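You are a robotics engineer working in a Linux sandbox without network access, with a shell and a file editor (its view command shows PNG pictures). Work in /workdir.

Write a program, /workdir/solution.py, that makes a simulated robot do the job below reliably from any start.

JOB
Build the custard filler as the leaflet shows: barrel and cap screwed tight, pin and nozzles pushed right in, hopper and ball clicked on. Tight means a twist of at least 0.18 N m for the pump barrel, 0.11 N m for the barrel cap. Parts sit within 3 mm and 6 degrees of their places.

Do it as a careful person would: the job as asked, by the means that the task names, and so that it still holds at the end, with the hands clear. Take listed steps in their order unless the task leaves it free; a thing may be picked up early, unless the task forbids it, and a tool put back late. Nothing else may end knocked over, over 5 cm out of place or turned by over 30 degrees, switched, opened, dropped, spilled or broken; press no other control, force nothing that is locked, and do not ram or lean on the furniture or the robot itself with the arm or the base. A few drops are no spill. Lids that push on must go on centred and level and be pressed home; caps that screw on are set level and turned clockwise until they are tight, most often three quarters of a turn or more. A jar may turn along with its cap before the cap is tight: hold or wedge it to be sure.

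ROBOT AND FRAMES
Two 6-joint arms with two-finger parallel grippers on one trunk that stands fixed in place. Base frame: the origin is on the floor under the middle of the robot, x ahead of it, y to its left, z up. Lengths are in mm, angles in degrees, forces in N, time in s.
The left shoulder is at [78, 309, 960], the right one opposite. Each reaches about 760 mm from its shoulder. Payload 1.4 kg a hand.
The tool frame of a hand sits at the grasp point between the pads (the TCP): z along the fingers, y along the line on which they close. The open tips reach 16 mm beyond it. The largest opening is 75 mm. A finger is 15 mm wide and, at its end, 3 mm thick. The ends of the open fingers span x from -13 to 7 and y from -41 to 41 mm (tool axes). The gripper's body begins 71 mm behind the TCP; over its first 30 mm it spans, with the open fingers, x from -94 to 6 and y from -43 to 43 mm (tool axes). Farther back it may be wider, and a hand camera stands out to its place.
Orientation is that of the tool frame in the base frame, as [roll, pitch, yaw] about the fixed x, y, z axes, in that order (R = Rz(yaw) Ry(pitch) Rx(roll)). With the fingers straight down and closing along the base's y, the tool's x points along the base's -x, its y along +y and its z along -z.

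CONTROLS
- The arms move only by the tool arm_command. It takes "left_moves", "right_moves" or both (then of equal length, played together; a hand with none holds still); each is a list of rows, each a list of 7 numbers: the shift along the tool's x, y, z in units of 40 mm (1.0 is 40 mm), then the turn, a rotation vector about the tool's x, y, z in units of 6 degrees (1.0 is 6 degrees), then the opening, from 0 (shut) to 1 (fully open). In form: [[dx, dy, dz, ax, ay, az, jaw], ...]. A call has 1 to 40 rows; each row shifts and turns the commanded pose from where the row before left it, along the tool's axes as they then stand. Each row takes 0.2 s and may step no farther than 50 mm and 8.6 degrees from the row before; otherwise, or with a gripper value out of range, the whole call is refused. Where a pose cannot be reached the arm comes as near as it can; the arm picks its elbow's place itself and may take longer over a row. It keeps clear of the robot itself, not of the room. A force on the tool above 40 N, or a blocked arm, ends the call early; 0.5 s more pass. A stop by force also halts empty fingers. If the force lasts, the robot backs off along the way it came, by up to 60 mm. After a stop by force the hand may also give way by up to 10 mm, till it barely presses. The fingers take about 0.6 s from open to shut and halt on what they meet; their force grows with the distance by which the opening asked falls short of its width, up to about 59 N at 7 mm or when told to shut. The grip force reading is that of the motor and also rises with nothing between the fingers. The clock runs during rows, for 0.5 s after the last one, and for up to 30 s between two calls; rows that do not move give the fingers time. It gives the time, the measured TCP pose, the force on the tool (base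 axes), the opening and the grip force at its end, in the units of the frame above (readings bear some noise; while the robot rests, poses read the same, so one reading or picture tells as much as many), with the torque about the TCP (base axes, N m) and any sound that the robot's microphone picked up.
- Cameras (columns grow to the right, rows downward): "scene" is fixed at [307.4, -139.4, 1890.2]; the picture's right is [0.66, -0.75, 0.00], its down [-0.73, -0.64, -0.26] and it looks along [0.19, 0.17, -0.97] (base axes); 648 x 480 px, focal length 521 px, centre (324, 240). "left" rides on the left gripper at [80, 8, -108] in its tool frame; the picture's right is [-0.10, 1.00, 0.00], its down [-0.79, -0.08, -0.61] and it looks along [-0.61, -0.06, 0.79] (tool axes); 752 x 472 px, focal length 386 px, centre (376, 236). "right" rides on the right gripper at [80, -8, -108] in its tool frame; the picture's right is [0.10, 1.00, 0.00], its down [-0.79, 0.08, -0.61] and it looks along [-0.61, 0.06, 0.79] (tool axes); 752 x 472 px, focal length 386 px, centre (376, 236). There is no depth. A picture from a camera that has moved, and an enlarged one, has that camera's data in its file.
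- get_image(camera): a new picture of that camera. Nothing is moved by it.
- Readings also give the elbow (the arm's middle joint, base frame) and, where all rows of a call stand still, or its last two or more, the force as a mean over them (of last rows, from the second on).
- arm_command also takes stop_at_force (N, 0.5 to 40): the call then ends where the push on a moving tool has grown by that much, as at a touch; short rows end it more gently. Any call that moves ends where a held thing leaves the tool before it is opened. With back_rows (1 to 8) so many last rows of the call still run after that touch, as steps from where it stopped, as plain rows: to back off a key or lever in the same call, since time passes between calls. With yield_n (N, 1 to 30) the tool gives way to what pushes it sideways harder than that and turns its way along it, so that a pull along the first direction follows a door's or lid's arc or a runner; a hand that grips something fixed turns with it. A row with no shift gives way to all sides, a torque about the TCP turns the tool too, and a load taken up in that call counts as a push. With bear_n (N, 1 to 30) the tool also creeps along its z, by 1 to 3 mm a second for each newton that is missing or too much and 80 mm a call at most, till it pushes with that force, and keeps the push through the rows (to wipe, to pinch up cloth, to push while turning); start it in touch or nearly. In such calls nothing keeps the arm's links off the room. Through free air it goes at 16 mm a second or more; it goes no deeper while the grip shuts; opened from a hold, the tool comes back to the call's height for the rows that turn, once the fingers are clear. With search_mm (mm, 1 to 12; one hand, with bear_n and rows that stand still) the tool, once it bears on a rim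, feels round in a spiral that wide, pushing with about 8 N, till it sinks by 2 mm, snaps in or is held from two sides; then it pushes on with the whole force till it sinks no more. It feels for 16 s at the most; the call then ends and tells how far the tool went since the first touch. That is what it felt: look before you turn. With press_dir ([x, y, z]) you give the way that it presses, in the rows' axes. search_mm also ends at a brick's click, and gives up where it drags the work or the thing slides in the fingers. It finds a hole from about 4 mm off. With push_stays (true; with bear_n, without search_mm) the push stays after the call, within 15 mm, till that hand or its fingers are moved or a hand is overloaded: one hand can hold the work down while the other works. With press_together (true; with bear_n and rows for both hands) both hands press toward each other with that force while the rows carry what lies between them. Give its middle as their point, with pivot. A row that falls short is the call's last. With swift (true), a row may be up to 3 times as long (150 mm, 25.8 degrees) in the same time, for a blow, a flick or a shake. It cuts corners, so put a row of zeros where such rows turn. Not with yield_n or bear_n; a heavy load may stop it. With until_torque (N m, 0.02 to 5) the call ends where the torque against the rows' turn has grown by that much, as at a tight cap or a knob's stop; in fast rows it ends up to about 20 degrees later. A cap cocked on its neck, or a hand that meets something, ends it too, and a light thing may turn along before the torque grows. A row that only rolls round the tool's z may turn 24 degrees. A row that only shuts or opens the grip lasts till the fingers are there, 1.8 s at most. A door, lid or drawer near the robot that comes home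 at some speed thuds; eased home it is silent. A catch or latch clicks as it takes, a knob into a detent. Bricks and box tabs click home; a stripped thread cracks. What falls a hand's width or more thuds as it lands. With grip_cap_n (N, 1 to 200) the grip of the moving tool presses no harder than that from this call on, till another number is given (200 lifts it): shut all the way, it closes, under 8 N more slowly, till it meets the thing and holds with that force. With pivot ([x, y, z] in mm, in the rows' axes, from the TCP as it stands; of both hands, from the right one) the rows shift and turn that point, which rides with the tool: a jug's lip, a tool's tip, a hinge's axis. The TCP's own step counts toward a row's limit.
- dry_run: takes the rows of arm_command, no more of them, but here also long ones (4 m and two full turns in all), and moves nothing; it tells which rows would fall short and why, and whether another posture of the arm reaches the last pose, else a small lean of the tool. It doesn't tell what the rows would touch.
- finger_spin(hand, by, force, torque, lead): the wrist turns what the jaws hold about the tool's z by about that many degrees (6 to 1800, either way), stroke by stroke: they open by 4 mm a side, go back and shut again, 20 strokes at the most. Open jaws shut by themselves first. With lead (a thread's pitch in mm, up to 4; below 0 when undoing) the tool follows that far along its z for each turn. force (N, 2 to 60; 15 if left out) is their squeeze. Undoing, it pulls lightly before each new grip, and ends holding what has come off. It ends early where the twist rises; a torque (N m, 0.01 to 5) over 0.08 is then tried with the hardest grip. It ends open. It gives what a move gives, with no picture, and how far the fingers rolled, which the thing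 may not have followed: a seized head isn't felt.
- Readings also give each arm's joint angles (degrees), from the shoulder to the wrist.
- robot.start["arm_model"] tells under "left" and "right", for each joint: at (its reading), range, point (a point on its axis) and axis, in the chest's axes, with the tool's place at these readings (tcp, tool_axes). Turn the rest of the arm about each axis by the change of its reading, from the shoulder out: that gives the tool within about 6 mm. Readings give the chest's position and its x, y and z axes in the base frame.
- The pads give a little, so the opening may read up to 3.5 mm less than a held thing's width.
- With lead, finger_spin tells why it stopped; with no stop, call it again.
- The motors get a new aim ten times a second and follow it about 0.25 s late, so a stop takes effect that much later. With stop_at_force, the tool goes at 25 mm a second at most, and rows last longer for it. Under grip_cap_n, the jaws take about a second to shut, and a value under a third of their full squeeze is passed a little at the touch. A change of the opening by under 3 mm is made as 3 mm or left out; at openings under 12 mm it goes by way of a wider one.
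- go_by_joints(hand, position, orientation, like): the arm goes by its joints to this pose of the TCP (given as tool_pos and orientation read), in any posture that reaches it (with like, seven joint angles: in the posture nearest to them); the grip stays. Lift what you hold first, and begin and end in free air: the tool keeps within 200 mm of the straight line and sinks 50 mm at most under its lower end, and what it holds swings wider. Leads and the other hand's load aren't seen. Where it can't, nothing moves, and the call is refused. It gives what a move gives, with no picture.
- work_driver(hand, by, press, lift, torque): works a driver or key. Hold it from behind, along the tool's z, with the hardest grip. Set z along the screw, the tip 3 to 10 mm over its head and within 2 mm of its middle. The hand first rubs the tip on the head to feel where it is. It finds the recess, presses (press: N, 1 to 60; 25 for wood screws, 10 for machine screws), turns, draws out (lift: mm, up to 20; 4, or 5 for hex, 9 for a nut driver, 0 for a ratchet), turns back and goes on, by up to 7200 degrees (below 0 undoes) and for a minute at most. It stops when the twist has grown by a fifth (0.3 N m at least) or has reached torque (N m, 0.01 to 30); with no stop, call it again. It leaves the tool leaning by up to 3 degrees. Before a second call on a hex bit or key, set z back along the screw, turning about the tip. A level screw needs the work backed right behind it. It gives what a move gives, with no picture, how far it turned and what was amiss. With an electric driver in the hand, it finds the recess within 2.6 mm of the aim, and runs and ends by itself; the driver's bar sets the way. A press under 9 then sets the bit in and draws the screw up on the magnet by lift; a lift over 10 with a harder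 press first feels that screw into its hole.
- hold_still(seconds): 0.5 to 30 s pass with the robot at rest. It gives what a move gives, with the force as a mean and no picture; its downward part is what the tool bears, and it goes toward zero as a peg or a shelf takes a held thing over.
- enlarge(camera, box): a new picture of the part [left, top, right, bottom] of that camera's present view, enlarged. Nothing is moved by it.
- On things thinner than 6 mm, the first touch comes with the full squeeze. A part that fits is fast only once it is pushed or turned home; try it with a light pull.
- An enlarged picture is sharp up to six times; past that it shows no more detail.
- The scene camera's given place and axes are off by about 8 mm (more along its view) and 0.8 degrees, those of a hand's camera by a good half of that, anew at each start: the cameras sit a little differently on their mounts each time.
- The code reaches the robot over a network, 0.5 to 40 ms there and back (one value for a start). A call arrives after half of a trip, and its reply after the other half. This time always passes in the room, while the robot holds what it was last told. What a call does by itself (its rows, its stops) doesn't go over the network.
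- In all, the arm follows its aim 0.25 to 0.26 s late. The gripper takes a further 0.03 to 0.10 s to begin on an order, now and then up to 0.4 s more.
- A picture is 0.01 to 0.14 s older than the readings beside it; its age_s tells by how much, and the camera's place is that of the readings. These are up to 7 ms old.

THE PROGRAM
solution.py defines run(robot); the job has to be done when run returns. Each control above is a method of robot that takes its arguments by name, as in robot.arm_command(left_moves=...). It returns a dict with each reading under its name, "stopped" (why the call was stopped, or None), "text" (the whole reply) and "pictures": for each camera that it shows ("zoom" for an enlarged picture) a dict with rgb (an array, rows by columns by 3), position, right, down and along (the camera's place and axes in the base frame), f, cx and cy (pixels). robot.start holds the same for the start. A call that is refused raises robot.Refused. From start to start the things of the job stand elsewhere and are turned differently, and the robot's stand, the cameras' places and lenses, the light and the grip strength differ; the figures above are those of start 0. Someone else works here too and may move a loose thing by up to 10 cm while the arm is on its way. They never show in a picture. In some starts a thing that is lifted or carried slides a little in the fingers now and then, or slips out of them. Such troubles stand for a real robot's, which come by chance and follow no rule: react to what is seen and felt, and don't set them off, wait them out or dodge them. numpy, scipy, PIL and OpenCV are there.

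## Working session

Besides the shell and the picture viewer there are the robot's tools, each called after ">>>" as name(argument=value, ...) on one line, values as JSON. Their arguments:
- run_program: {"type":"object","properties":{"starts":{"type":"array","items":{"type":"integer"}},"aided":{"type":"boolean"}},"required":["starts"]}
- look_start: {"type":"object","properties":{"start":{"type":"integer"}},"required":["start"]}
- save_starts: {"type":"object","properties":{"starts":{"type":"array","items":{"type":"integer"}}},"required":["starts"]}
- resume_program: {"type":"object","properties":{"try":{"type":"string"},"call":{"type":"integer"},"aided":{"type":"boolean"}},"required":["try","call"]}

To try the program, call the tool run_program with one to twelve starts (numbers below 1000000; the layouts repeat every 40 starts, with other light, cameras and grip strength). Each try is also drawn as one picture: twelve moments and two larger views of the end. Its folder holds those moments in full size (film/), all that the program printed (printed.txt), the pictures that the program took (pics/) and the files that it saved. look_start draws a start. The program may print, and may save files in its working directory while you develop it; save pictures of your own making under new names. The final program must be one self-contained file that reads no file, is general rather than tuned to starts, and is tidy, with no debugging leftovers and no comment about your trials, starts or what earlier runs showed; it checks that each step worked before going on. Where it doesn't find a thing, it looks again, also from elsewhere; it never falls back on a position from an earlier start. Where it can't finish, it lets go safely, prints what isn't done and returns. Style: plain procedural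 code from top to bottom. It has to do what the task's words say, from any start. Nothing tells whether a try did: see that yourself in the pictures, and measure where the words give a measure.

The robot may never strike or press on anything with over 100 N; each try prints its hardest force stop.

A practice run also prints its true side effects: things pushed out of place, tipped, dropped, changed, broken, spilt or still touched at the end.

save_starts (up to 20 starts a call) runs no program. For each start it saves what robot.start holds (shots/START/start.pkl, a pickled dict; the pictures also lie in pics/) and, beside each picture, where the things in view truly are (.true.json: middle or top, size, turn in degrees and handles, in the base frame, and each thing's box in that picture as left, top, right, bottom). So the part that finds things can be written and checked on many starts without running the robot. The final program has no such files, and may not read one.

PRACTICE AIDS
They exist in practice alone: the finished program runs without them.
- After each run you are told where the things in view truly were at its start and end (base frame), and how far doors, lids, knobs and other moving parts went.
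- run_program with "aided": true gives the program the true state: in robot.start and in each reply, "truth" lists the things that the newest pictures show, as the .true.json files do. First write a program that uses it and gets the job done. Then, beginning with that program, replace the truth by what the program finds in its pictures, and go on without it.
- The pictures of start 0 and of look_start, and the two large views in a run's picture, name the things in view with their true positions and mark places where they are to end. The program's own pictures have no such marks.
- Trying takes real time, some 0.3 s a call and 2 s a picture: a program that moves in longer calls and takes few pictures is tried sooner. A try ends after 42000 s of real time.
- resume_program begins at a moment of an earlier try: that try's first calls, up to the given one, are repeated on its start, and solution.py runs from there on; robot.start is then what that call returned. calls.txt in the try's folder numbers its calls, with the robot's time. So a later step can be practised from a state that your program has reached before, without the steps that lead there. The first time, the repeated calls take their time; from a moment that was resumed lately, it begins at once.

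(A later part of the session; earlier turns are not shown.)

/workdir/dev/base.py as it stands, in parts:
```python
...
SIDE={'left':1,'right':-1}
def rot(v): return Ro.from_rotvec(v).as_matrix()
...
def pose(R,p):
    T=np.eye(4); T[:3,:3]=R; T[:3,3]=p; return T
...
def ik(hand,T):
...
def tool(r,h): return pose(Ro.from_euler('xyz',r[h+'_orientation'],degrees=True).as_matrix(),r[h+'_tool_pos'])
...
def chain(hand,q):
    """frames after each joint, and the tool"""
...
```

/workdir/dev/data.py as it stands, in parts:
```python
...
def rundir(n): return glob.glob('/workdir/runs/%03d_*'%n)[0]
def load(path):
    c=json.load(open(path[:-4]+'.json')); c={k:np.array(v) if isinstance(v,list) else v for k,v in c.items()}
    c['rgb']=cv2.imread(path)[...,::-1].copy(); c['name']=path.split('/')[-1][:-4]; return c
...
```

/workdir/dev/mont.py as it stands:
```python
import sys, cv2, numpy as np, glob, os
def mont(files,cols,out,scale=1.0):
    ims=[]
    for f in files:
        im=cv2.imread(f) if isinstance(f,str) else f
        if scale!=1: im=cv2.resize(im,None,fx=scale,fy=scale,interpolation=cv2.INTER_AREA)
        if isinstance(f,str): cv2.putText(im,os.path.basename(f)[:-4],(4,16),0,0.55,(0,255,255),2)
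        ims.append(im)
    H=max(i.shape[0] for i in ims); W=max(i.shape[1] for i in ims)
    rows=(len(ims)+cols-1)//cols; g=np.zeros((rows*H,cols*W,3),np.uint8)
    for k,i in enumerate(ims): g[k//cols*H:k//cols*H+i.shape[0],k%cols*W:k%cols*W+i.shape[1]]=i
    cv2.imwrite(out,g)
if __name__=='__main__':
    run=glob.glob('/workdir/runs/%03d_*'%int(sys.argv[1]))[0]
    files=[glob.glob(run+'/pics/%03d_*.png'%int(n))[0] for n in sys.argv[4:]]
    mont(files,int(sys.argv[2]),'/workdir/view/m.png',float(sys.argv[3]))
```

View /workdir/start0/pics/000_scene.png

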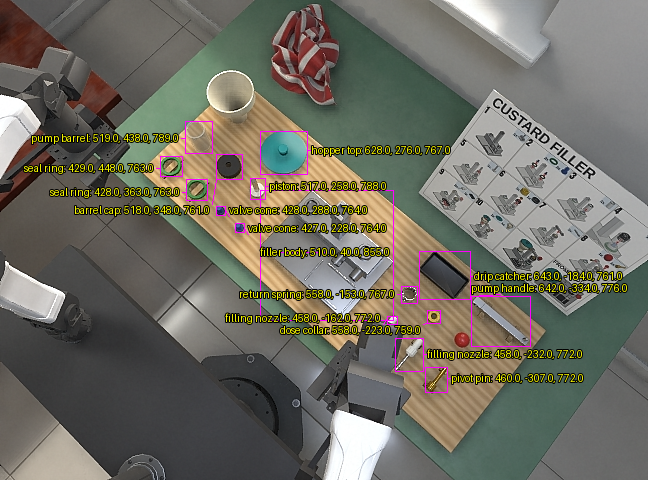

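```bash
cd /workdir; ls view runs/004_start0/pics | head -150; cat dev/data.py dev/montf.py dev/kerr.py; python3 -c "
import pickle,sys
d,c=pickle.load(open('dev/all3.pkl','rb')); print({k:round(float(v),2) for k,v in d.items()})"
```

```text
runs/004_start0/pics:
000_left.json
000_left.png
000_right.json
000_right.png
000_scene.json
000_scene.png
002_zoom.json
002_zoom.png
003_zoom.json
003_zoom.png
004_zoom.json
004_zoom.png
005_zoom.json
005_zoom.png
006_zoom.json
006_zoom.png
007_zoom.json
007_zoom.png
008_zoom.json
008_zoom.png
009_zoom.json
009_zoom.png
010_zoom.json
010_zoom.png
011_zoom.json
011_zoom.png
012_zoom.json
012_zoom.png
013_zoom.json
013_zoom.png
014_zoom.json
014_zoom.png
015_zoom.json
015_zoom.png
016_zoom.json
016_zoom.png
017_zoom.json
017_zoom.png
021_right.json
021_right.png
022_zoom.json
022_zoom.png
024_right.json
024_right.png
025_zoom.json
025_zoom.png
027_right.json
027_right.png
028_zoom.json
028_zoom.png
031_right.json
031_right.png
032_zoom.json
032_zoom.png
034_right.json
034_right.png
035_zoom.json
035_zoom.png
037_right.json
037_right.png
038_zoom.json
038_zoom.png
041_right.json
041_right.png
042_zoom.json
042_zoom.png
045_right.json
045_right.png
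046_zoom.json
046_zoom.png
049_right.json
049_right.png
050_zoom.json
050_zoom.png
052_right.json
052_right.png
053_zoom.json
053_zoom.png
055_right.json
055_right.png
056_zoom.json
056_zoom.png
059_right.json
059_right.png
060_zoom.json
060_zoom.png
062_right.json
062_right.png
063_zoom.json
063_zoom.png
065_right.json
065_right.png
066_zoom.json
066_zoom.png
071_left.json
071_left.png
072_zoom.json
072_zoom.png
075_left.json
075_left.png
076_zoom.json
076_zoom.png
078_left.json
078_left.png
079_zoom.json
079_zoom.png
081_left.json
081_left.png
082_zoom.json
082_zoom.png
086_left.json
086_left.png
087_zoom.json
087_zoom.png
089_left.json
089_left.png
090_zoom.json
090_zoom.png
092_left.json
092_left.png
093_zoom.json
093_zoom.png
096_left.json
096_left.png
097_zoom.json
097_zoom.png
099_left.json
099_left.png
100_zoom.json
100_zoom.png
102_left.json
102_left.png
103_zoom.json
103_zoom.png
105_left.json
105_left.png
106_zoom.json
106_zoom.png
110_left.json
110_left.png
112_left.json
112_left.png
114_left.json
114_left.png
116_left.json
116_left.png
120_right.json
120_right.png
121_scene.json
import numpy as np, cv2, json, glob, pickle
from base import *
def rundir(n): return glob.glob('/workdir/runs/%03d_*'%n)[0]
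def load(path):
    c=json.load(open(path[:-4]+'.json')); c={k:np.array(v) if isinstance(v,list) else v for k,v in c.items()}
    c['rgb']=cv2.imread(path)[...,::-1].copy(); c['name']=path.split('/')[-1][:-4]; return c
def pics(n):
    """pictures of a Rec run, with the camera's name and the readings before"""
    d=rundir(n); log=pickle.load(open(d+'/log.pkl','rb')); files=sorted(f for f in glob.glob(d+'/pics/*.png') if '/000_' not in f); out=[]; last=None
    for name,k,r,t in log:
        if 'left_tool_pos' in r: last=r
        if name in('get_image','enlarge'):
            p=load(files[len(out)]); p['cam']=k['camera']; p['read']=last; out.append(p)
    return {int(p['name'][:3]):p for p in out}
import sys, cv2, glob, os
from mont import mont
run=glob.glob('/workdir/runs/%03d_*'%int(sys.argv[1]))[0]
ims=[]
for n in sys.argv[4:]:
    f=glob.glob(run+'/pics/%03d_*.png'%int(n))[0]; im=cv2.imread(f)
    if im.shape[1]==752: im=im[::-1,::-1].copy()
    cv2.putText(im,os.path.basename(f)[:-4],(4,20),0,0.7,(0,255,255),2); ims.append(im)
mont(ims,int(sys.argv[2]),'/workdir/view/m.png',float(sys.argv[3]))
from data import *
from scipy.optimize import least_squares
np.set_printoptions(precision=2,suppress=True,linewidth=200)
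P=pics(4); d,cams=pickle.load(open('all3.pkl','rb'))
def twist(v): return pose(rot(np.radians(v[3:6])),v[:3])
B0=pose(rotz(-91.4),[510,40,752.8])@pose(np.eye(3),[-2.5,45,0])
AX=lambda s:[np.array(a) for a in([0,0,-s],[0,1,0],[0,1,0],[0,1,0],[0,0,s],[-s,0,0])]
def grav(h,q):
    F,T=chain(h,q); pts=[(1,ap(F[1],[0,0,132]),1.2),(2,ap(F[2],[130,0,55]),1.0),(3,ap(F[3],[60,0,20]),0.45),(4,ap(F[4],[20,0,0]),0.4),(5,ap(F[5],[80,0,0]),0.6)]
    return np.array([sum(np.cross(p-F[j][:3,3],[0,0,-9.81*m])@(F[j][:3,:3]@AX(SIDE[h])[j]) for k,p,m in pts if k>=j)/1000 for j in range(6)])
for h in SIDE:
    V=[]
    for i in cams:
        if i!='scene' and P[i]['cam']==h:
            p=P[i]; T=tool(p['read'],h); q=ik(h,T); V.append((i,q,inv(T)@campose(p),inv(cams[i]),grav(h,q)))
            assert np.abs(chain(h,q)[1]-T).max()<1e-3
    print(h,'mount scatter',np.std([v[2][:3,3] for v in V],0))
    M=V[0][2]
    for use in (0,1):
        def res(x):
            r=[]
            for i,q,_,C,g in V:
                Cp=chain(h,q+x[:6]+use*x[6:12]*g)[1]@M@twist(x[12:18]); E=inv(Cp)@B0@twist(x[18:24])@C
                E=pose(np.eye(3),[0,0,-150])@E@pose(np.eye(3),[0,0,150])
                r+=[*E[:3,3],*np.degrees(vec(E[:3,:3]))*4]
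            return np.r_[r,x[:6]/2,x[6:12]/0.5,x[12:15]/3,x[15:18]/.4,x[18:21]/.5,x[21:24]/.1]
        s=least_squares(res,np.zeros(24)); x=s.x; r=s.fun[:-24].reshape(-1,6)/[1,1,1,4,4,4]
        print('off',x[:6],'comp',x[6:12],'mount',x[12:18],'body',x[18:]); print('rms',r.std(0))
    for v,e in zip(V,r): print(v[0],v[1].round(),v[4].round(1),e)
{'px0': -119.11, 'px1': 123.59, 'py0': -128.48, 'py1': 38.76, 'pz': 11.06, 'bx0': -109.59, 'bx1': 103.39, 'by0': -30.78, 'by1': 30.72, 'bz': 60.86, 'lx': -80.0, 'rx': 70.0, 'bR': 16.83, 'bR2': 15.59, 'br': 11.82, 'bh': 20.47, 'cy': 0.0, 'qx0': -11.71, 'qx1': 11.84, 'qy0': -15.85, 'qy1': 15.57, 'qz': 184.82, 'top': 206.0, 'fy': 8.68, 'pinz': 193.31, 'pinr': 5.01, 'pinx': 0.0, 'n1': 35.0, 'n2': 85.07, 'nz': 42.81, 'nR': 11.21, 'nr': 8.94, 'nl': 25.18, 'wx': -15.03, 'wz': 169.85, 'tx': 60.03, 'ty': -92.09, 'ta': 53.56, 'tb': 31.63, 'tl': 39.9, 'tm': 29.37, 'tw': 1.3, 'th': 4.34, 'boardx0': -454.32, 'boardx1': 461.04, 'boardy0': -184.81, 'boardy1': 124.98, 'boardz': 11.5, 'ringR': 23.7, 'ringr': 18.3, 'ringz0': 6.78, 'ringz1': 14.32, 'coneR': 9.78, 'coneh': 4.97, 'coner': 5.6, 'coneH': 24.08, 'barR': 21.72, 'barr': 18.9, 'barH': 74.68, 'pisR': 16.43, 'pish': 13.12, 'pisr': 5.86, 'pisH': 71.94, 'capR': 27.51, 'capr': 6.62, 'capH': 17.33, 'colR': 12.87, 'colr': 6.61, 'colH': 12.63, 'hanL': 69.4, 'hanw': 7.72, 'hanz0': 7.13, 'hanz1': 22.65, 'hanpx': 59.81, 'hanpr': 3.91, 'hanH': 37.11, 'hanhx': -58.53, 'hanhr': 5.02, 'hanhz': 14.8, 'pinR': 8.72, 'pinh': 16.59, 'pins': 4.0, 'pinL': 58.51, 'pint': 4.74, 'pintr': 1.83, 'pinZ': 19.09, 'nozR': 6.94, 'nozl': 22.88, 'nozH': 9.9, 'nozh': 36.85, 'nozc': 40.64, 'nozcr': 5.73, 'nozr': 0.67, 'nozL': 83.01, 'nozZ': 18.87, 'ballR': 16.21, 'ballz': 13.88, 'trayx': 49.12, 'trayy': 26.73, 'trayH': 16.42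, 'trayw': 2.5, 'hopR': 21.85, 'hoph': 31.31, 'hopS': 52.1, 'hops': 81.67, 'hopH': 107.73, 'hopr': 52.11, 'lidR': 54.0, 'lidz0': 9.76, 'lidz1': 9.76, 'lidk0': 9.86, 'lidk1': 11.67, 'lidkz': 10.89, 'lidkh': 26.94, 'lidH': 29.42, 'lidkt': 10.1, 'sprR': 14.27, 'sprH': 28.16, 'cone1_x': -245.35, 'cone1_y': -130.17, 'cone2_x': -185.43, 'cone2_y': -130.11, 'ring1_x': -405.36, 'ring1_y': -130.24, 'ring2_x': -320.25, 'ring2_y': -130.31, 'spring_x': 195.12, 'spring_y': 6.22, 'piston_x': -215.4, 'piston_y': -40.08, 'collar_x': 265.35, 'collar_y': 5.07, 'handle_x': 375.86, 'handle_y': 90.49, 'pin_x': 350.71, 'pin_y': -91.86, 'tray_x': 225.47, 'tray_y': 90.08, 'noz1_x': 205.38, 'noz1_y': -96.11, 'noz2_x': 275.59, 'noz2_y': -96.0, 'lid_x': -235.47, 'lid_y': 70.05, 'barrel_x': -395.44, 'barrel_y': -40.24, 'cap_x': -305.4, 'cap_y': -40.28, 'hopper_x': -385.56, 'hopper_y': 69.75, 'ball_x': 340.65, 'ball_y': 5.55}
```

```bash
cd /workdir; python3 dev/montf.py 4 3 0.85 21 24 27 31 41 44 47 50 53 56 59 62; cat runs/004_start0/calls.txt | head -30; ls runs/004_start0
```

```text
1 2.6 s arm_command
2 2.6 s enlarge
3 2.6 s enlarge
4 2.6 s enlarge
5 2.7 s enlarge
6 2.7 s enlarge
7 2.8 s enlarge
8 2.8 s enlarge
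9 2.8 s enlarge
10 2.9 s enlarge
11 2.9 s enlarge
12 2.9 s enlarge
13 3.0 s enlarge
14 3.0 s enlarge
15 3.0 s enlarge
16 3.1 s enlarge
17 3.1 s enlarge
18 5.7 s arm_command
19 7.2 s arm_command
20 7.2 s get_image
21 7.2 s enlarge
22 8.8 s arm_command
23 8.8 s get_image
24 8.8 s enlarge
25 10.2 s arm_command
26 10.2 s get_image
27 10.3 s enlarge
28 11.8 s arm_command
29 11.8 s get_image
30 11.9 s enlarge
calls.txt
film
film.png
log.pkl
pics
printed.txt
solution.pyTraceback (most recent call last):
  File "/workdir/dev/montf.py", line 6, in <module>
    f=glob.glob(run+'/pics/%03d_*.png'%int(n))[0]; im=cv2.imread(f)
      ~~~~~~~~~~~~~~~~~~~~~~~~~~~~~~~~~~~~~~~~^^^
IndexError: list index out of range
```

```bash
cd /workdir; python3 dev/montf.py 4 3 0.85 21 27 34 45 49 55 59 71 78 86 92 99; ls view; cat runs/004_start0/printed.txt | head -50
```

```text
leaf.png
m.png
m0.png
m1.png
20 right (0, 20, 70) 25 0 380 [369.45 -76.37 968.53]
23 right (0, 20, 70) 45 0 330 [377.88 -70.28 880.14]
26 right (66, 45, 70) 35 0 240 [473.07 -71.46 875.73]
29 right (57, 10, 35) 35 -25 240 [427.31 -27.84 840.73]
32 right (57, 10, 35) 20 0 260 [441.64 -64.84 875.28]
35 right (-4, 45, 190) 50 0 240 [470.36 -15.51 970.01]
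38 right (-4, 45, 190) 45 -25 240 [456.27  26.27 978.88]
42 right (228, 50, 10) 25 0 240 [ 476.41 -206.68  830.94]
45 right (238, -49, 20) 15 0 240 [ 390.67 -214.27  854.06]
48 right (238, -49, 20) 25 -40 240 [ 383.2  -162.03  840.94]
51 right (222, 136, 10) 35 0 240 [ 551.56 -202.33  815.73]
54 right (372, 137, 20) 35 0 240 [ 548.34 -328.88  825.73]
57 right (340, 50, 15) 35 0 240 [ 461.75 -300.67  820.73]
60 right (348, -45, 20) 20 30 240 [ 393.09 -343.62  847.79]
65 left (0, 20, 70) 25 0 380 [356.72 135.64 968.53]
68 left (0, 20, 70) 45 0 330 [365.82 130.59 880.14]
71 left (-83, 45, 70) 35 0 240 [469.54 153.33 875.73]
74 left (-4, 45, 190) 45 20 240 [455.66  56.15 978.88]
78 left (-217, -86, 10) 25 0 240 [346.74 267.62 830.94]
81 left (-365, -86, 10) 25 0 240 [351.98 383.91 830.94]
84 left (-217, 3, 35) 35 0 250 [415.77 266.44 844.74]
87 left (-308, 3, 10) 35 0 240 [426.56 338.31 815.73]
90 left (-238, 114, 10) 30 0 280 [505.87 281.14 842.75]
93 left (-398, 3, 35) 35 0 250 [422.75 408.75 844.74]
96 left (-400, 115, 70) 40 0 300 [482.76 401.95 886.68]
100 74.9
102 45.0
104 22.9
106 0.0
```

View /workdir/view/m.png

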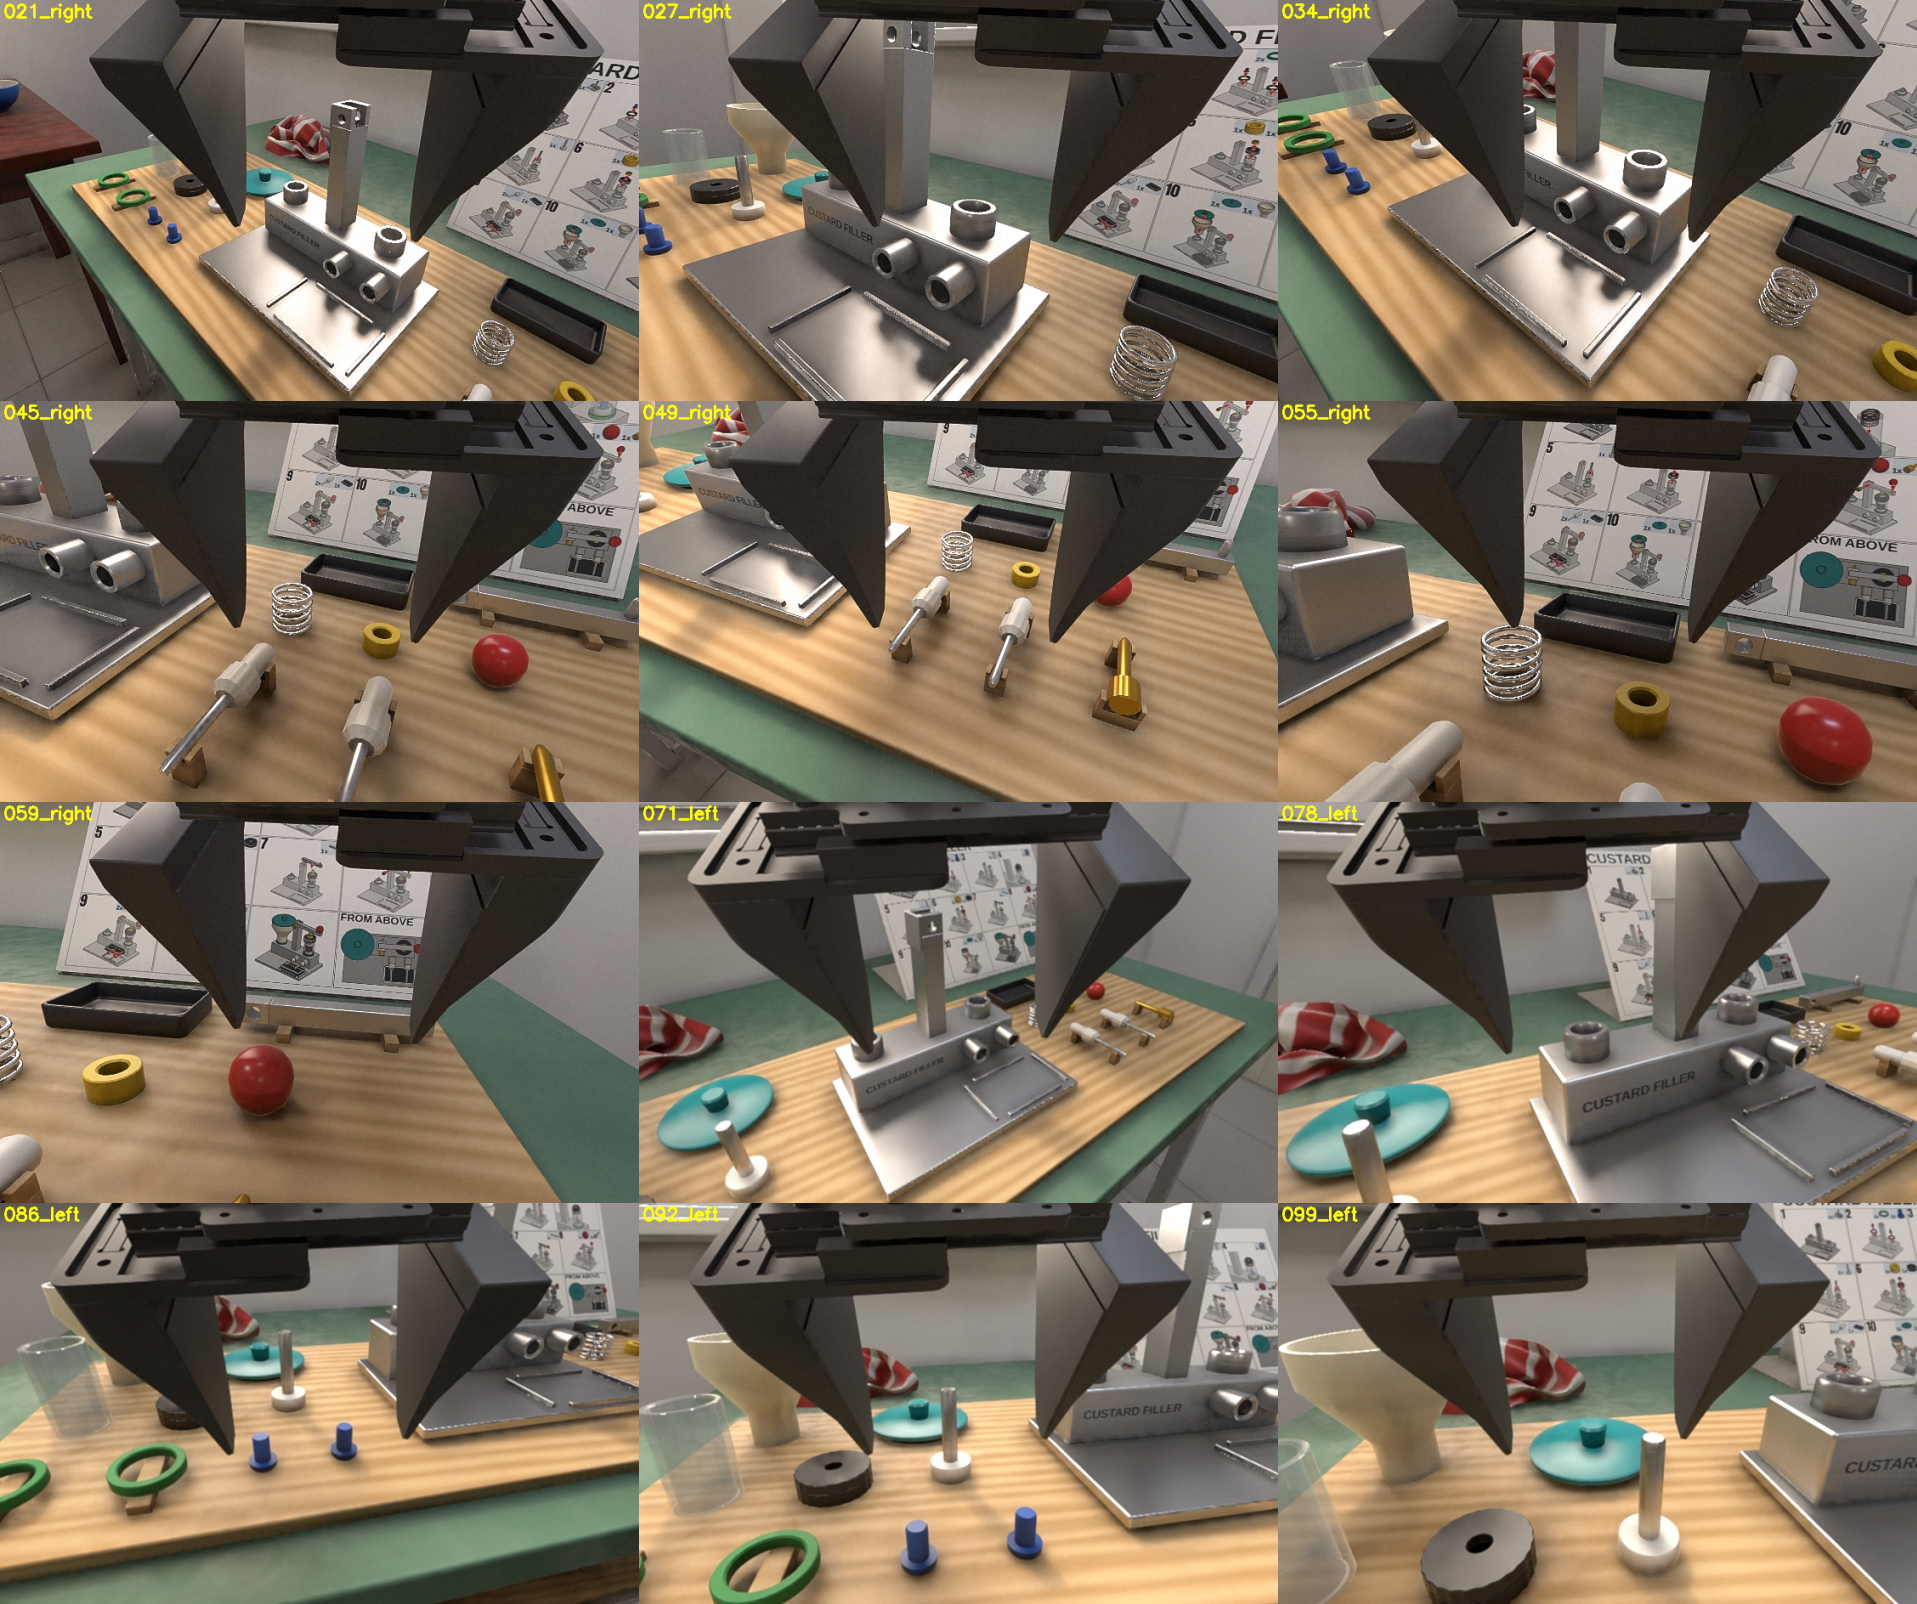

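View /workdir/view/leaf.png

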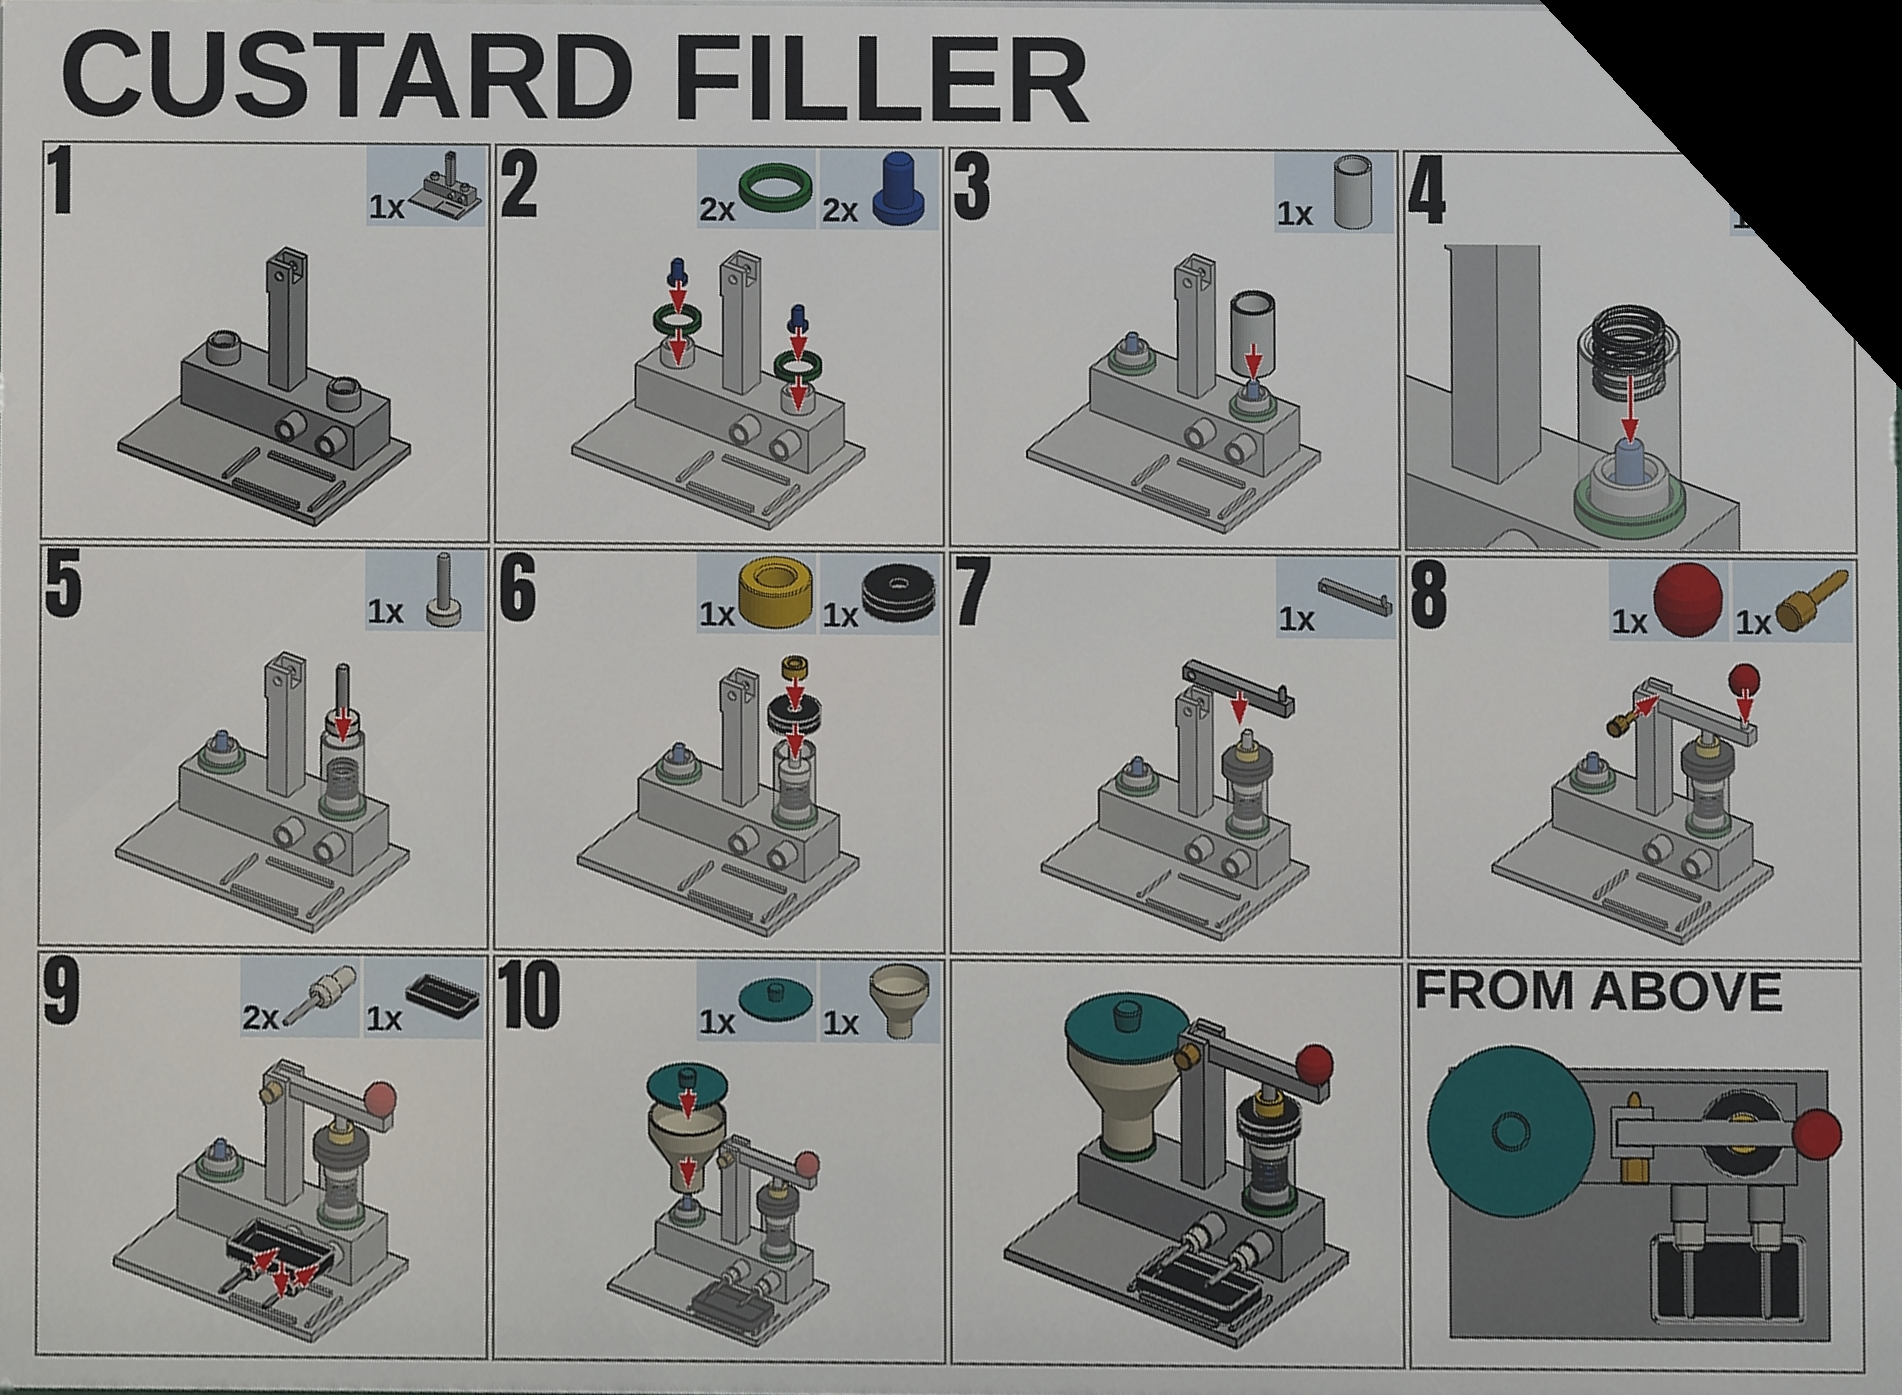

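```bash
cd /workdir; cat shots/0/pics/*scene.true.json 2>/dev/null | head -c 3500; ls shots/0 shots/0/pics; python3 - <<'E'
import pickle
st=pickle.load(open('shots/0/start.pkl','rb'))
print(st.keys()); print(st['arm_model']['left'])
print({k:v for k,v in st['pictures']['scene'].items() if k!='rgb'})
E
```

```text
{"time_s": 0.0, "things": [{"name": "filler body", "centre": [510.0, 40.0, 855.0], "size": [245.0, 170.0, 206.0], "yaw": -91.0, "tilt": 0, "foot_top_z": [752.0, 958.0], "box": [260, 190, 393, 320]}, {"name": "valve cone", "centre": [428.0, 288.0, 764.0], "size": [20.0, 20.0, 25.0], "yaw": -91.0, "tilt": 0, "foot_top_z": [752.0, 777.0], "box": [216, 206, 225, 215]}, {"name": "seal ring", "centre": [429.0, 448.0, 763.0], "size": [48.0, 48.0, 8.0], "yaw": -91.0, "tilt": 0, "foot_top_z": [759.0, 767.0], "box": [160, 156, 182, 176]}, {"name": "valve cone", "centre": [427.0, 228.0, 764.0], "size": [20.0, 20.0, 25.0], "yaw": -91.0, "tilt": 0, "foot_top_z": [752.0, 777.0], "box": [235, 223, 244, 232]}, {"name": "seal ring", "centre": [428.0, 363.0, 763.0], "size": [48.0, 48.0, 8.0], "yaw": -91.0, "tilt": 0, "foot_top_z": [759.0, 767.0], "box": [186, 179, 207, 200]}, {"name": "return spring", "centre": [558.0, -153.0, 767.0], "size": [32.0, 32.0, 30.0], "yaw": -91.0, "tilt": 0, "foot_top_z": [752.0, 782.0], "box": [401, 286, 417, 303]}, {"name": "piston", "centre": [517.0, 258.0, 788.0], "size": [34.0, 34.0, 73.0], "yaw": -91.0, "tilt": 0, "foot_top_z": [752.0, 825.0], "box": [250, 178, 265, 199]}, {"name": "dose collar", "centre": [558.0, -223.0, 759.0], "size": [26.0, 26.0, 14.0], "yaw": -91.0, "tilt": 0, "foot_top_z": [752.0, 766.0], "box": [427, 310, 440, 323]}, {"name": "pump handle", "centre": [642.0, -334.0, 776.0], "size": [139.0, 16.0, 32.0], "yaw": -91.0, "tilt":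 0, "foot_top_z": [760.0, 792.0], "box": [471, 296, 530, 346]}, {"name": "pivot pin", "centre": [460.0, -307.0, 772.0], "size": [18.0, 18.0, 58.0], "yaw": -91.0, "tilt": 90, "foot_top_z": [763.0, 781.0], "box": [425, 367, 447, 392]}, {"name": "drip catcher", "centre": [643.0, -184.0, 761.0], "size": [100.0, 56.0, 18.0], "yaw": -91.0, "tilt": 0, "foot_top_z": [752.0, 770.0], "box": [419, 251, 470, 299]}, {"name": "filling nozzle", "centre": [458.0, -162.0, 772.0], "size": [20.0, 20.0, 84.0], "yaw": -91.0, "tilt": 90, "foot_top_z": [762.0, 782.0], "box": [387, 316, 397, 324]}, {"name": "filling nozzle", "centre": [458.0, -232.0, 772.0], "size": [20.0, 20.0, 84.0], "yaw": -91.0, "tilt": 90, "foot_top_z": [762.0, 782.0], "box": [395, 338, 423, 371]}, {"name": "hopper top", "centre": [628.0, 276.0, 767.0], "size": [108.0, 108.0, 30.0], "yaw": -91.0, "tilt": 0, "foot_top_z": [752.0, 782.0], "box": [260, 131, 307, 174]}, {"name": "pump barrel", "centre": [519.0, 438.0, 789.0], "size": [44.0, 44.0, 75.0], "yaw": -91.0, "tilt": 0, "foot_top_z": [752.0, 827.0], "box": [185, 121, 212, 153]}, {"name": "barrel cap", "centre": [518.0, 348.0, 761.0], "size": [56.0, 56.0, 18.0], "yaw": -91.0, "tilt": 0, "foot_top_z": [752.0, 770.0], "box": [216, 154, 242, 179]}]}shots/0:
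pics
start.pkl

shots/0/pics:
000_left.json
000_left.png
000_left.true.json
000_right.json
000_right.png
000_right.true.json
000_scene.json
000_scene.png
000_scene.true.json
dict_keys(['stopped', 'text', 'time', 'left_tool_pos', 'left_orientation', 'left_force', 'left_ft_torque', 'left_finger_gap', 'left_grasp_force', 'left_joint angles', 'left_elbow', 'right_tool_pos', 'right_orientation', 'right_force', 'right_ft_torque', 'right_finger_gap', 'right_grasp_force', 'right_joint angles', 'right_elbow', 'chest position', 'chest axes', 'pictures', 'arm_model'])
{'at': [-26.52, 5.68, 0.0, 94.46, 79.33, 90.7, -26.31], 'range': [[-148.0, 173.0], [-88.0, 118.0], [0.0, 0.0], [2.0, 175.0], [-88.0, 88.0], [2.0, 178.0], [-118.0, 118.0]], 'point': [[60.0, 300.0, -40.9], [77.9, 308.9, 0.0], [77.9, 308.9, 0.0], [101.3, 320.6, 262.7], [326.6, 433.0, 278.6], [362.5, 450.9, 205.0], [327.3, 433.8, 169.3]], 'axis': [[0.0, 0.0, -1.0], [-0.4464, 0.8948, 0.0], [0.0, 0.0, 0.0], [-0.4464, 0.8948, 0.0], [-0.4464, 0.8948, 0.0], [0.8948, 0.4464, 0.0093], [-0.0029, -0.0151, 0.9999]], 'slides': [False, False, False, False, False, False, False], 'tcp': [283.6, 435.6, 38.2], 'tool_axes': [[-1.0, -0.0037, -0.0029], [-0.0037, 0.9999, 0.015], [0.0029, 0.0151, -0.9999]]}
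{'position': array([ 307.4, -139.4, 1890.2]), 'right': array([ 0.6607, -0.7507,  0.    ]), 'down': array([-0.7256, -0.6386, -0.2562]), 'along': array([ 0.1923,  0.1693, -0.9666]), 'f': 520.9, 'cx': 324.0, 'cy': 240.0, 'age_s': 0.097}
```

```bash
cd /workdir; cat runs/006_start0/solution.py; cat dev/fine.py; cd dev; python3 fine.py | head -130
```

```text
import sys, os, json
sys.path.insert(0,'/workdir/dev')
from base import *
np.set_printoptions(precision=2,suppress=True,linewidth=200)
def run(robot):
    R=Rec(robot); h='right'
    C={h:tool(R.last,h) for h in SIDE}
    def go(h,B,jaw=1.0,**k):
        R.arm_command(**{h+'_moves':rows_to(C[h],B,jaw)},**k); C[h]=B.copy()
    T=pose(aim(29,35),[470,-70,880]); q0=ik(h,T)
    go(h,T); go(h,T)
    for j,step in enumerate([0.3,0.2,0.3,0.3,0.4,0.6]):
        for k in (1,2,3,4,3,2,1,0,-1,-2,-3,-2,-1,0):
            q=q0.copy(); q[j]+=k*step; go(h,chain(h,q)[1]); R.get_image(camera=h)
    # dither tests
    rng=np.random.default_rng(0)
    for amp in (1.0,2.0):
      for n in range(5):
        q=q0+rng.normal(size=6)*0.7; rows=[]; A=C[h]
        for a in (1,-0.75,0.55,-0.4,0.28,-0.18,0.1,0):
            Bq=chain(h,q+a*amp*np.array([1,0.6,-1.2,1,1,1]))[1]; rows+=rows_to(A,Bq,1.0,45,8); A=Bq
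        R.arm_command(right_moves=rows); C[h]=A; R.get_image(camera=h)
        print('dither',amp,ik(h,tool(R.last,h))-q,tool(R.last,h)[:3,3]-A[:3,3])
    for n in range(6):
        q=q0+rng.normal(size=6)*0.7; rows=[]; A=C[h]
        for a in (1,1,0.66,0.33,0):
            Bq=chain(h,q+a*np.array([1.5,-1,-1.5,1.5,1.5,2]))[1]; rows+=rows_to(A,Bq,1.0,45,8); A=Bq
        R.arm_command(right_moves=rows); C[h]=A; R.get_image(camera=h)
        print('oneway',ik(h,tool(R.last,h))-q,tool(R.last,h)[:3,3]-A[:3,3])
    R.save()
from ba2 import *
from scipy.optimize import least_squares
P=pics(6); d,cams=pickle.load(open('all3.pkl','rb')); S=make(d)['body'][0]; h='right'
P4=pics(4); ks=sorted(P); ref=P4[27]
fix=cams[27]@inv(pose(rotz(-91.4),[507.5+45,42,752]))
B=campose(ref)@cams[27]
M=inv(tool(ref['read'],h))@campose(ref); res=[]; x0=None
for i in ks:
    p=P[i]; T=tool(p['read'],h); q=ik(h,T); oth=[(hand(75),inv(M),0)]; Mid=pose(np.eye(3),[0,0,200])
    base=inv(T@M)@B; at=lambda x:Mid@twist(x)@inv(Mid)@base
    x,qq,_=fit([(p,S,at,lambda x:oth)],[2,2,2,.5,.5,.5]); C=B@inv(at(x))@inv(M)
    res.append((q,ik(h,C),qq,C[:3,3]-T[:3,3]))
q0=ik(h,pose(aim(29,35),[470,-70,880])); K=np.array((1,2,3,4,3,2,1,0,-1,-2,-3,-2,-1,0))
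for j,step in enumerate([0.3,0.2,0.3,0.3,0.4,0.6]):
    r=res[j*14:j*14+14]
    print('J',j+1,'cmd ',K*step); print('   read',np.array([a[0][j]-q0[j] for a in r])); print('   t-r ',np.array([a[1][j]-a[0][j] for a in r]))
for a in res[84:]: print(a[1]-a[0],a[3],round(a[2],2))
J 1 cmd  [ 0.3  0.6  0.9  1.2  0.9  0.6  0.3  0.  -0.3 -0.6 -0.9 -0.6 -0.3  0. ]
   read [ 0.06  0.36  0.65  0.92  0.81  0.66  0.55  0.27 -0.07 -0.34 -0.55 -0.51 -0.37 -0.24]
   t-r  [-0.37 -0.38 -0.37 -0.37 -0.24 -0.1  -0.05  0.01 -0.05  0.07 -0.01 -0.05 -0.19 -0.33]
J 2 cmd  [ 0.2  0.4  0.6  0.8  0.6  0.4  0.2  0.  -0.2 -0.4 -0.6 -0.4 -0.2  0. ]
   read [-0.33 -0.21 -0.21  0.08  0.12  0.09  0.04  0.04  0.05  0.05 -0.02  0.05  0.07  0.09]
   t-r  [-0.3  -0.26 -0.26 -0.16 -0.21 -0.15 -0.08 -0.1  -0.12 -0.11 -0.16 -0.17 -0.17 -0.17]
J 3 cmd  [ 0.3  0.6  0.9  1.2  0.9  0.6  0.3  0.  -0.3 -0.6 -0.9 -0.6 -0.3  0. ]
   read [ 0.11  0.03  0.78  0.75  0.72  0.79  0.31  0.23 -0.16 -0.26 -0.64 -0.66 -0.63 -0.52]
   t-r  [0.35 0.39 0.11 0.2  0.26 0.12 0.28 0.26 0.39 0.46 0.47 0.57 0.52 0.48]
J 4 cmd  [ 0.3  0.6  0.9  1.2  0.9  0.6  0.3  0.  -0.3 -0.6 -0.9 -0.6 -0.3  0. ]
   read [ 0.01  0.17  0.11  1.01  1.17  0.75  0.53  0.39  0.04 -0.05 -0.73 -0.78 -0.49 -0.24]
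   t-r  [-0.26 -0.34 -0.25 -0.16 -0.26 -0.17 -0.03 -0.28 -0.28 -0.3  -0.45 -0.42 -0.35 -0.38]
J 5 cmd  [ 0.4  0.8  1.2  1.6  1.2  0.8  0.4  0.  -0.4 -0.8 -1.2 -0.8 -0.4  0. ]
   read [ 0.09  0.41  0.82  1.12  1.06  1.03  0.5   0.08 -0.09 -0.25 -0.7  -0.7  -0.66 -0.39]
   t-r  [-0.02 -0.11 -0.05 -0.19 -0.11 -0.09  0.02  0.11  0.02 -0.01  0.26  0.03 -0.01 -0.09]
J 6 cmd  [ 0.6  1.2  1.8  2.4  1.8  1.2  0.6  0.  -0.6 -1.2 -1.8 -1.2 -0.6  0. ]
   read [ 0.3   0.86  1.06  1.84  1.8   1.51  1.18  0.29 -0.1  -0.87 -1.47 -1.4  -1.11 -0.77]
   t-r  [ 0.03  0.02  0.09  0.06  0.08  0.12  0.09  0.13  0.16  0.19  0.08 -0.01  0.06  0.02]
[-0.03 -0.14  0.26 -0.18  0.    0.06] [-0.33 -0.48 -0.07] 0.71
[-0.23 -0.16  0.3  -0.21 -0.   -0.02] [ 0.43 -1.95 -0.07] 0.71
[-0.12 -0.21  0.5  -0.3  -0.08  0.13] [-0.84 -1.17 -0.69] 0.7
[-0.24 -0.11  0.12 -0.02 -0.05 -0.05] [ 0.5 -1.8  0.2] 0.71
[-0.12 -0.11  0.33 -0.25 -0.03 -0.04] [-0.16 -1.18 -0.59] 0.71
[-0.19 -0.14  0.4  -0.29 -0.1   0.03] [-0.16 -1.56 -0.68] 0.7
[-0.27 -0.13  0.25 -0.12 -0.14  0.03] [ 0.22 -1.89 -0.21] 0.71
[-0.28 -0.03  0.1  -0.07  0.02 -0.  ] [ 0.95 -2.16 -0.21] 0.72
[-0.21 -0.01  0.04 -0.02  0.04  0.04] [ 0.81 -1.65 -0.13] 0.71
[-0.11 -0.1   0.29 -0.26 -0.09  0.11] [-0.16 -0.73 -0.46] 0.72
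[-0.01 -0.15  0.34 -0.2   0.08  0.12] [-0.67 -0.65 -0.42] 0.7
[-0.05 -0.15  0.23 -0.23  0.13  0.06] [ 0.22 -0.74  0.29] 0.7
[-0.04 -0.09  0.2  -0.18  0.08 -0.  ] [ 0.04 -0.6  -0.08] 0.71
[-0.01 -0.12  0.11 -0.02  0.13  0.11] [-0.11 -0.54  0.33] 0.71
[-0.04 -0.04  0.05  0.06 -0.08  0.02] [-0.4  -0.26 -0.07] 0.72
[ 0.02 -0.21  0.4  -0.29  0.12  0.12] [-0.66 -0.52 -0.17] 0.7
```

```bash
cd /workdir/dev; cat > stiff.py <<'E'
from data import *
import sys
np.set_printoptions(precision=2,suppress=True,linewidth=200)
AX=lambda s:[np.array(a) for a in([0,0,-s],[0,1,0],[0,1,0],[0,1,0],[0,0,s],[-s,0,0])]
def jac(h,q):
    F,T=chain(h,q); J=np.zeros((6,6))
    for j in range(6):
        a=F[j][:3,:3]@AX(SIDE[h])[j]; J[:3,j]=np.cross(a,T[:3,3]-F[j][:3,3])/1000; J[3:,j]=a
    return J
for n in (6,4):
  log=pickle.load(open(rundir(n)+'/log.pkl','rb')); st=pickle.load(open('../shots/0/start.pkl','rb'))
  C={h:tool(st,h) for h in SIDE}; D={h:[] for h in SIDE}
  for name,k,r,t in log:
    if name!='arm_command': continue
    for h in SIDE:
        if h+'_moves' in k:
            for row in k[h+'_moves']: C[h]=C[h]@pose(rot(np.radians(np.array(row[3:6])*6)),np.array(row[:3])*40)
            q=ik(h,tool(r,h)); qc=ik(h,C[h]); tau=jac(h,q).T@np.r_[r[h+'_force'],r[h+'_ft_torque']]
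            D[h].append(np.r_[qc-q,tau])
  for h in SIDE:
    if len(D[h])<5: continue
    A=np.array(D[h]); print(n,h,len(A))
    for j in range(6):
        c=np.polyfit(A[:,j],A[:,6+j],1); print(j+1,'Nm/rad',round(c[0]*57.3,1),'off',round(c[1],2),'res',round(np.std(A[:,6+j]-np.polyval(c,A[:,j])),3),'dq range',A[:,j].min().round(2),A[:,j].max().round(2),'tau',A[:,6+j].min().round(2),A[:,6+j].max().round(2))
print(log[0][2]['text'])
E
python3 stiff.py
```

```text
6 right 102
1 Nm/rad -15.4 off 0.0 res 0.246 dq range -0.41 0.31 tau -0.63 0.55
2 Nm/rad -12.6 off 0.06 res 0.287 dq range -0.58 0.87 tau -0.82 0.72
3 Nm/rad -58.9 off 0.14 res 0.418 dq range -0.34 0.59 tau -1.02 1.32
4 Nm/rad -6.0 off 0.07 res 0.28 dq range -0.55 0.79 tau -0.64 0.96
5 Nm/rad 2.8 off 0.01 res 0.087 dq range -0.59 0.48 tau -0.19 0.24
6 Nm/rad -3.5 off -0.0 res 0.035 dq range -0.68 0.77 tau -0.08 0.1
4 left 19
1 Nm/rad -0.5 off -0.07 res 0.163 dq range -0.32 4.24 tau -0.38 0.16
2 Nm/rad 2.0 off 0.12 res 0.264 dq range -1.32 9.22 tau -0.4 0.56
3 Nm/rad -3.9 off 0.19 res 0.548 dq range -14.41 0.78 tau -1.09 1.11
4 Nm/rad 3.6 off 0.1 res 0.357 dq range -0.96 8.97 tau -0.71 0.75
5 Nm/rad -1.6 off 0.04 res 0.082 dq range -0.63 0.73 tau -0.09 0.19
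6 Nm/rad -0.5 off -0.0 res 0.038 dq range -0.56 4.38 tau -0.08 0.06
4 right 19
1 Nm/rad -8.5 off -0.03 res 0.247 dq range -0.53 0.44 tau -0.53 0.44
2 Nm/rad 4.7 off -0.03 res 0.281 dq range -1.3 1.21 tau -0.58 0.61
3 Nm/rad -57.7 off -0.36 res 0.528 dq range -1.48 0.94 tau -1.27 1.25
4 Nm/rad 25.2 off -0.08 res 0.515 dq range -0.64 1.09 tau -0.98 0.83
5 Nm/rad -1.2 off -0.01 res 0.12 dq range -0.67 0.64 tau -0.25 0.19
6 Nm/rad -3.0 off -0.0 res 0.044 dq range -0.81 0.63 tau -0.13 0.13
time: 2.6
left_tool_pos: [283.6, 435.5, 998.2]
left_orientation: [179.1, 0.2, -179.8]
left_force: [0.1, 0.4, 0.4]
left_ft_torque: [0.01, -0.05, 0.01]
left_finger_gap: 74.9
left_grasp_force: 0.1
left_joint angles: [-26.5, 5.7, 0.0, 94.5, 79.3, 90.7, -26.3]
left_elbow: [101.0, 320.9, 1223.1]
right_tool_pos: [260.4, -477.3, 1019.0]
right_orientation: [-179.7, 0.4, 149.7]
right_force: [-3.0, 2.1, -1.6]
right_ft_torque: [-0.07, -0.02, 0.0]
right_finger_gap: 74.9
right_grasp_force: 0.0
right_joint angles: [-39.8, 8.6, 0.0, 86.3, 84.6, 90.2, -9.5]
right_elbow: [105.9, -338.0, 1220.9]
right joints allow a turn about the tool's z of: [130.0, -110.0]
chest position: [-0.1, 0.1, 959.9]
chest axes: [[1.0, 0.0, 0.0], [0.0, 1.0, 0.0], [0.0, 0.0, 1.0]]
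```

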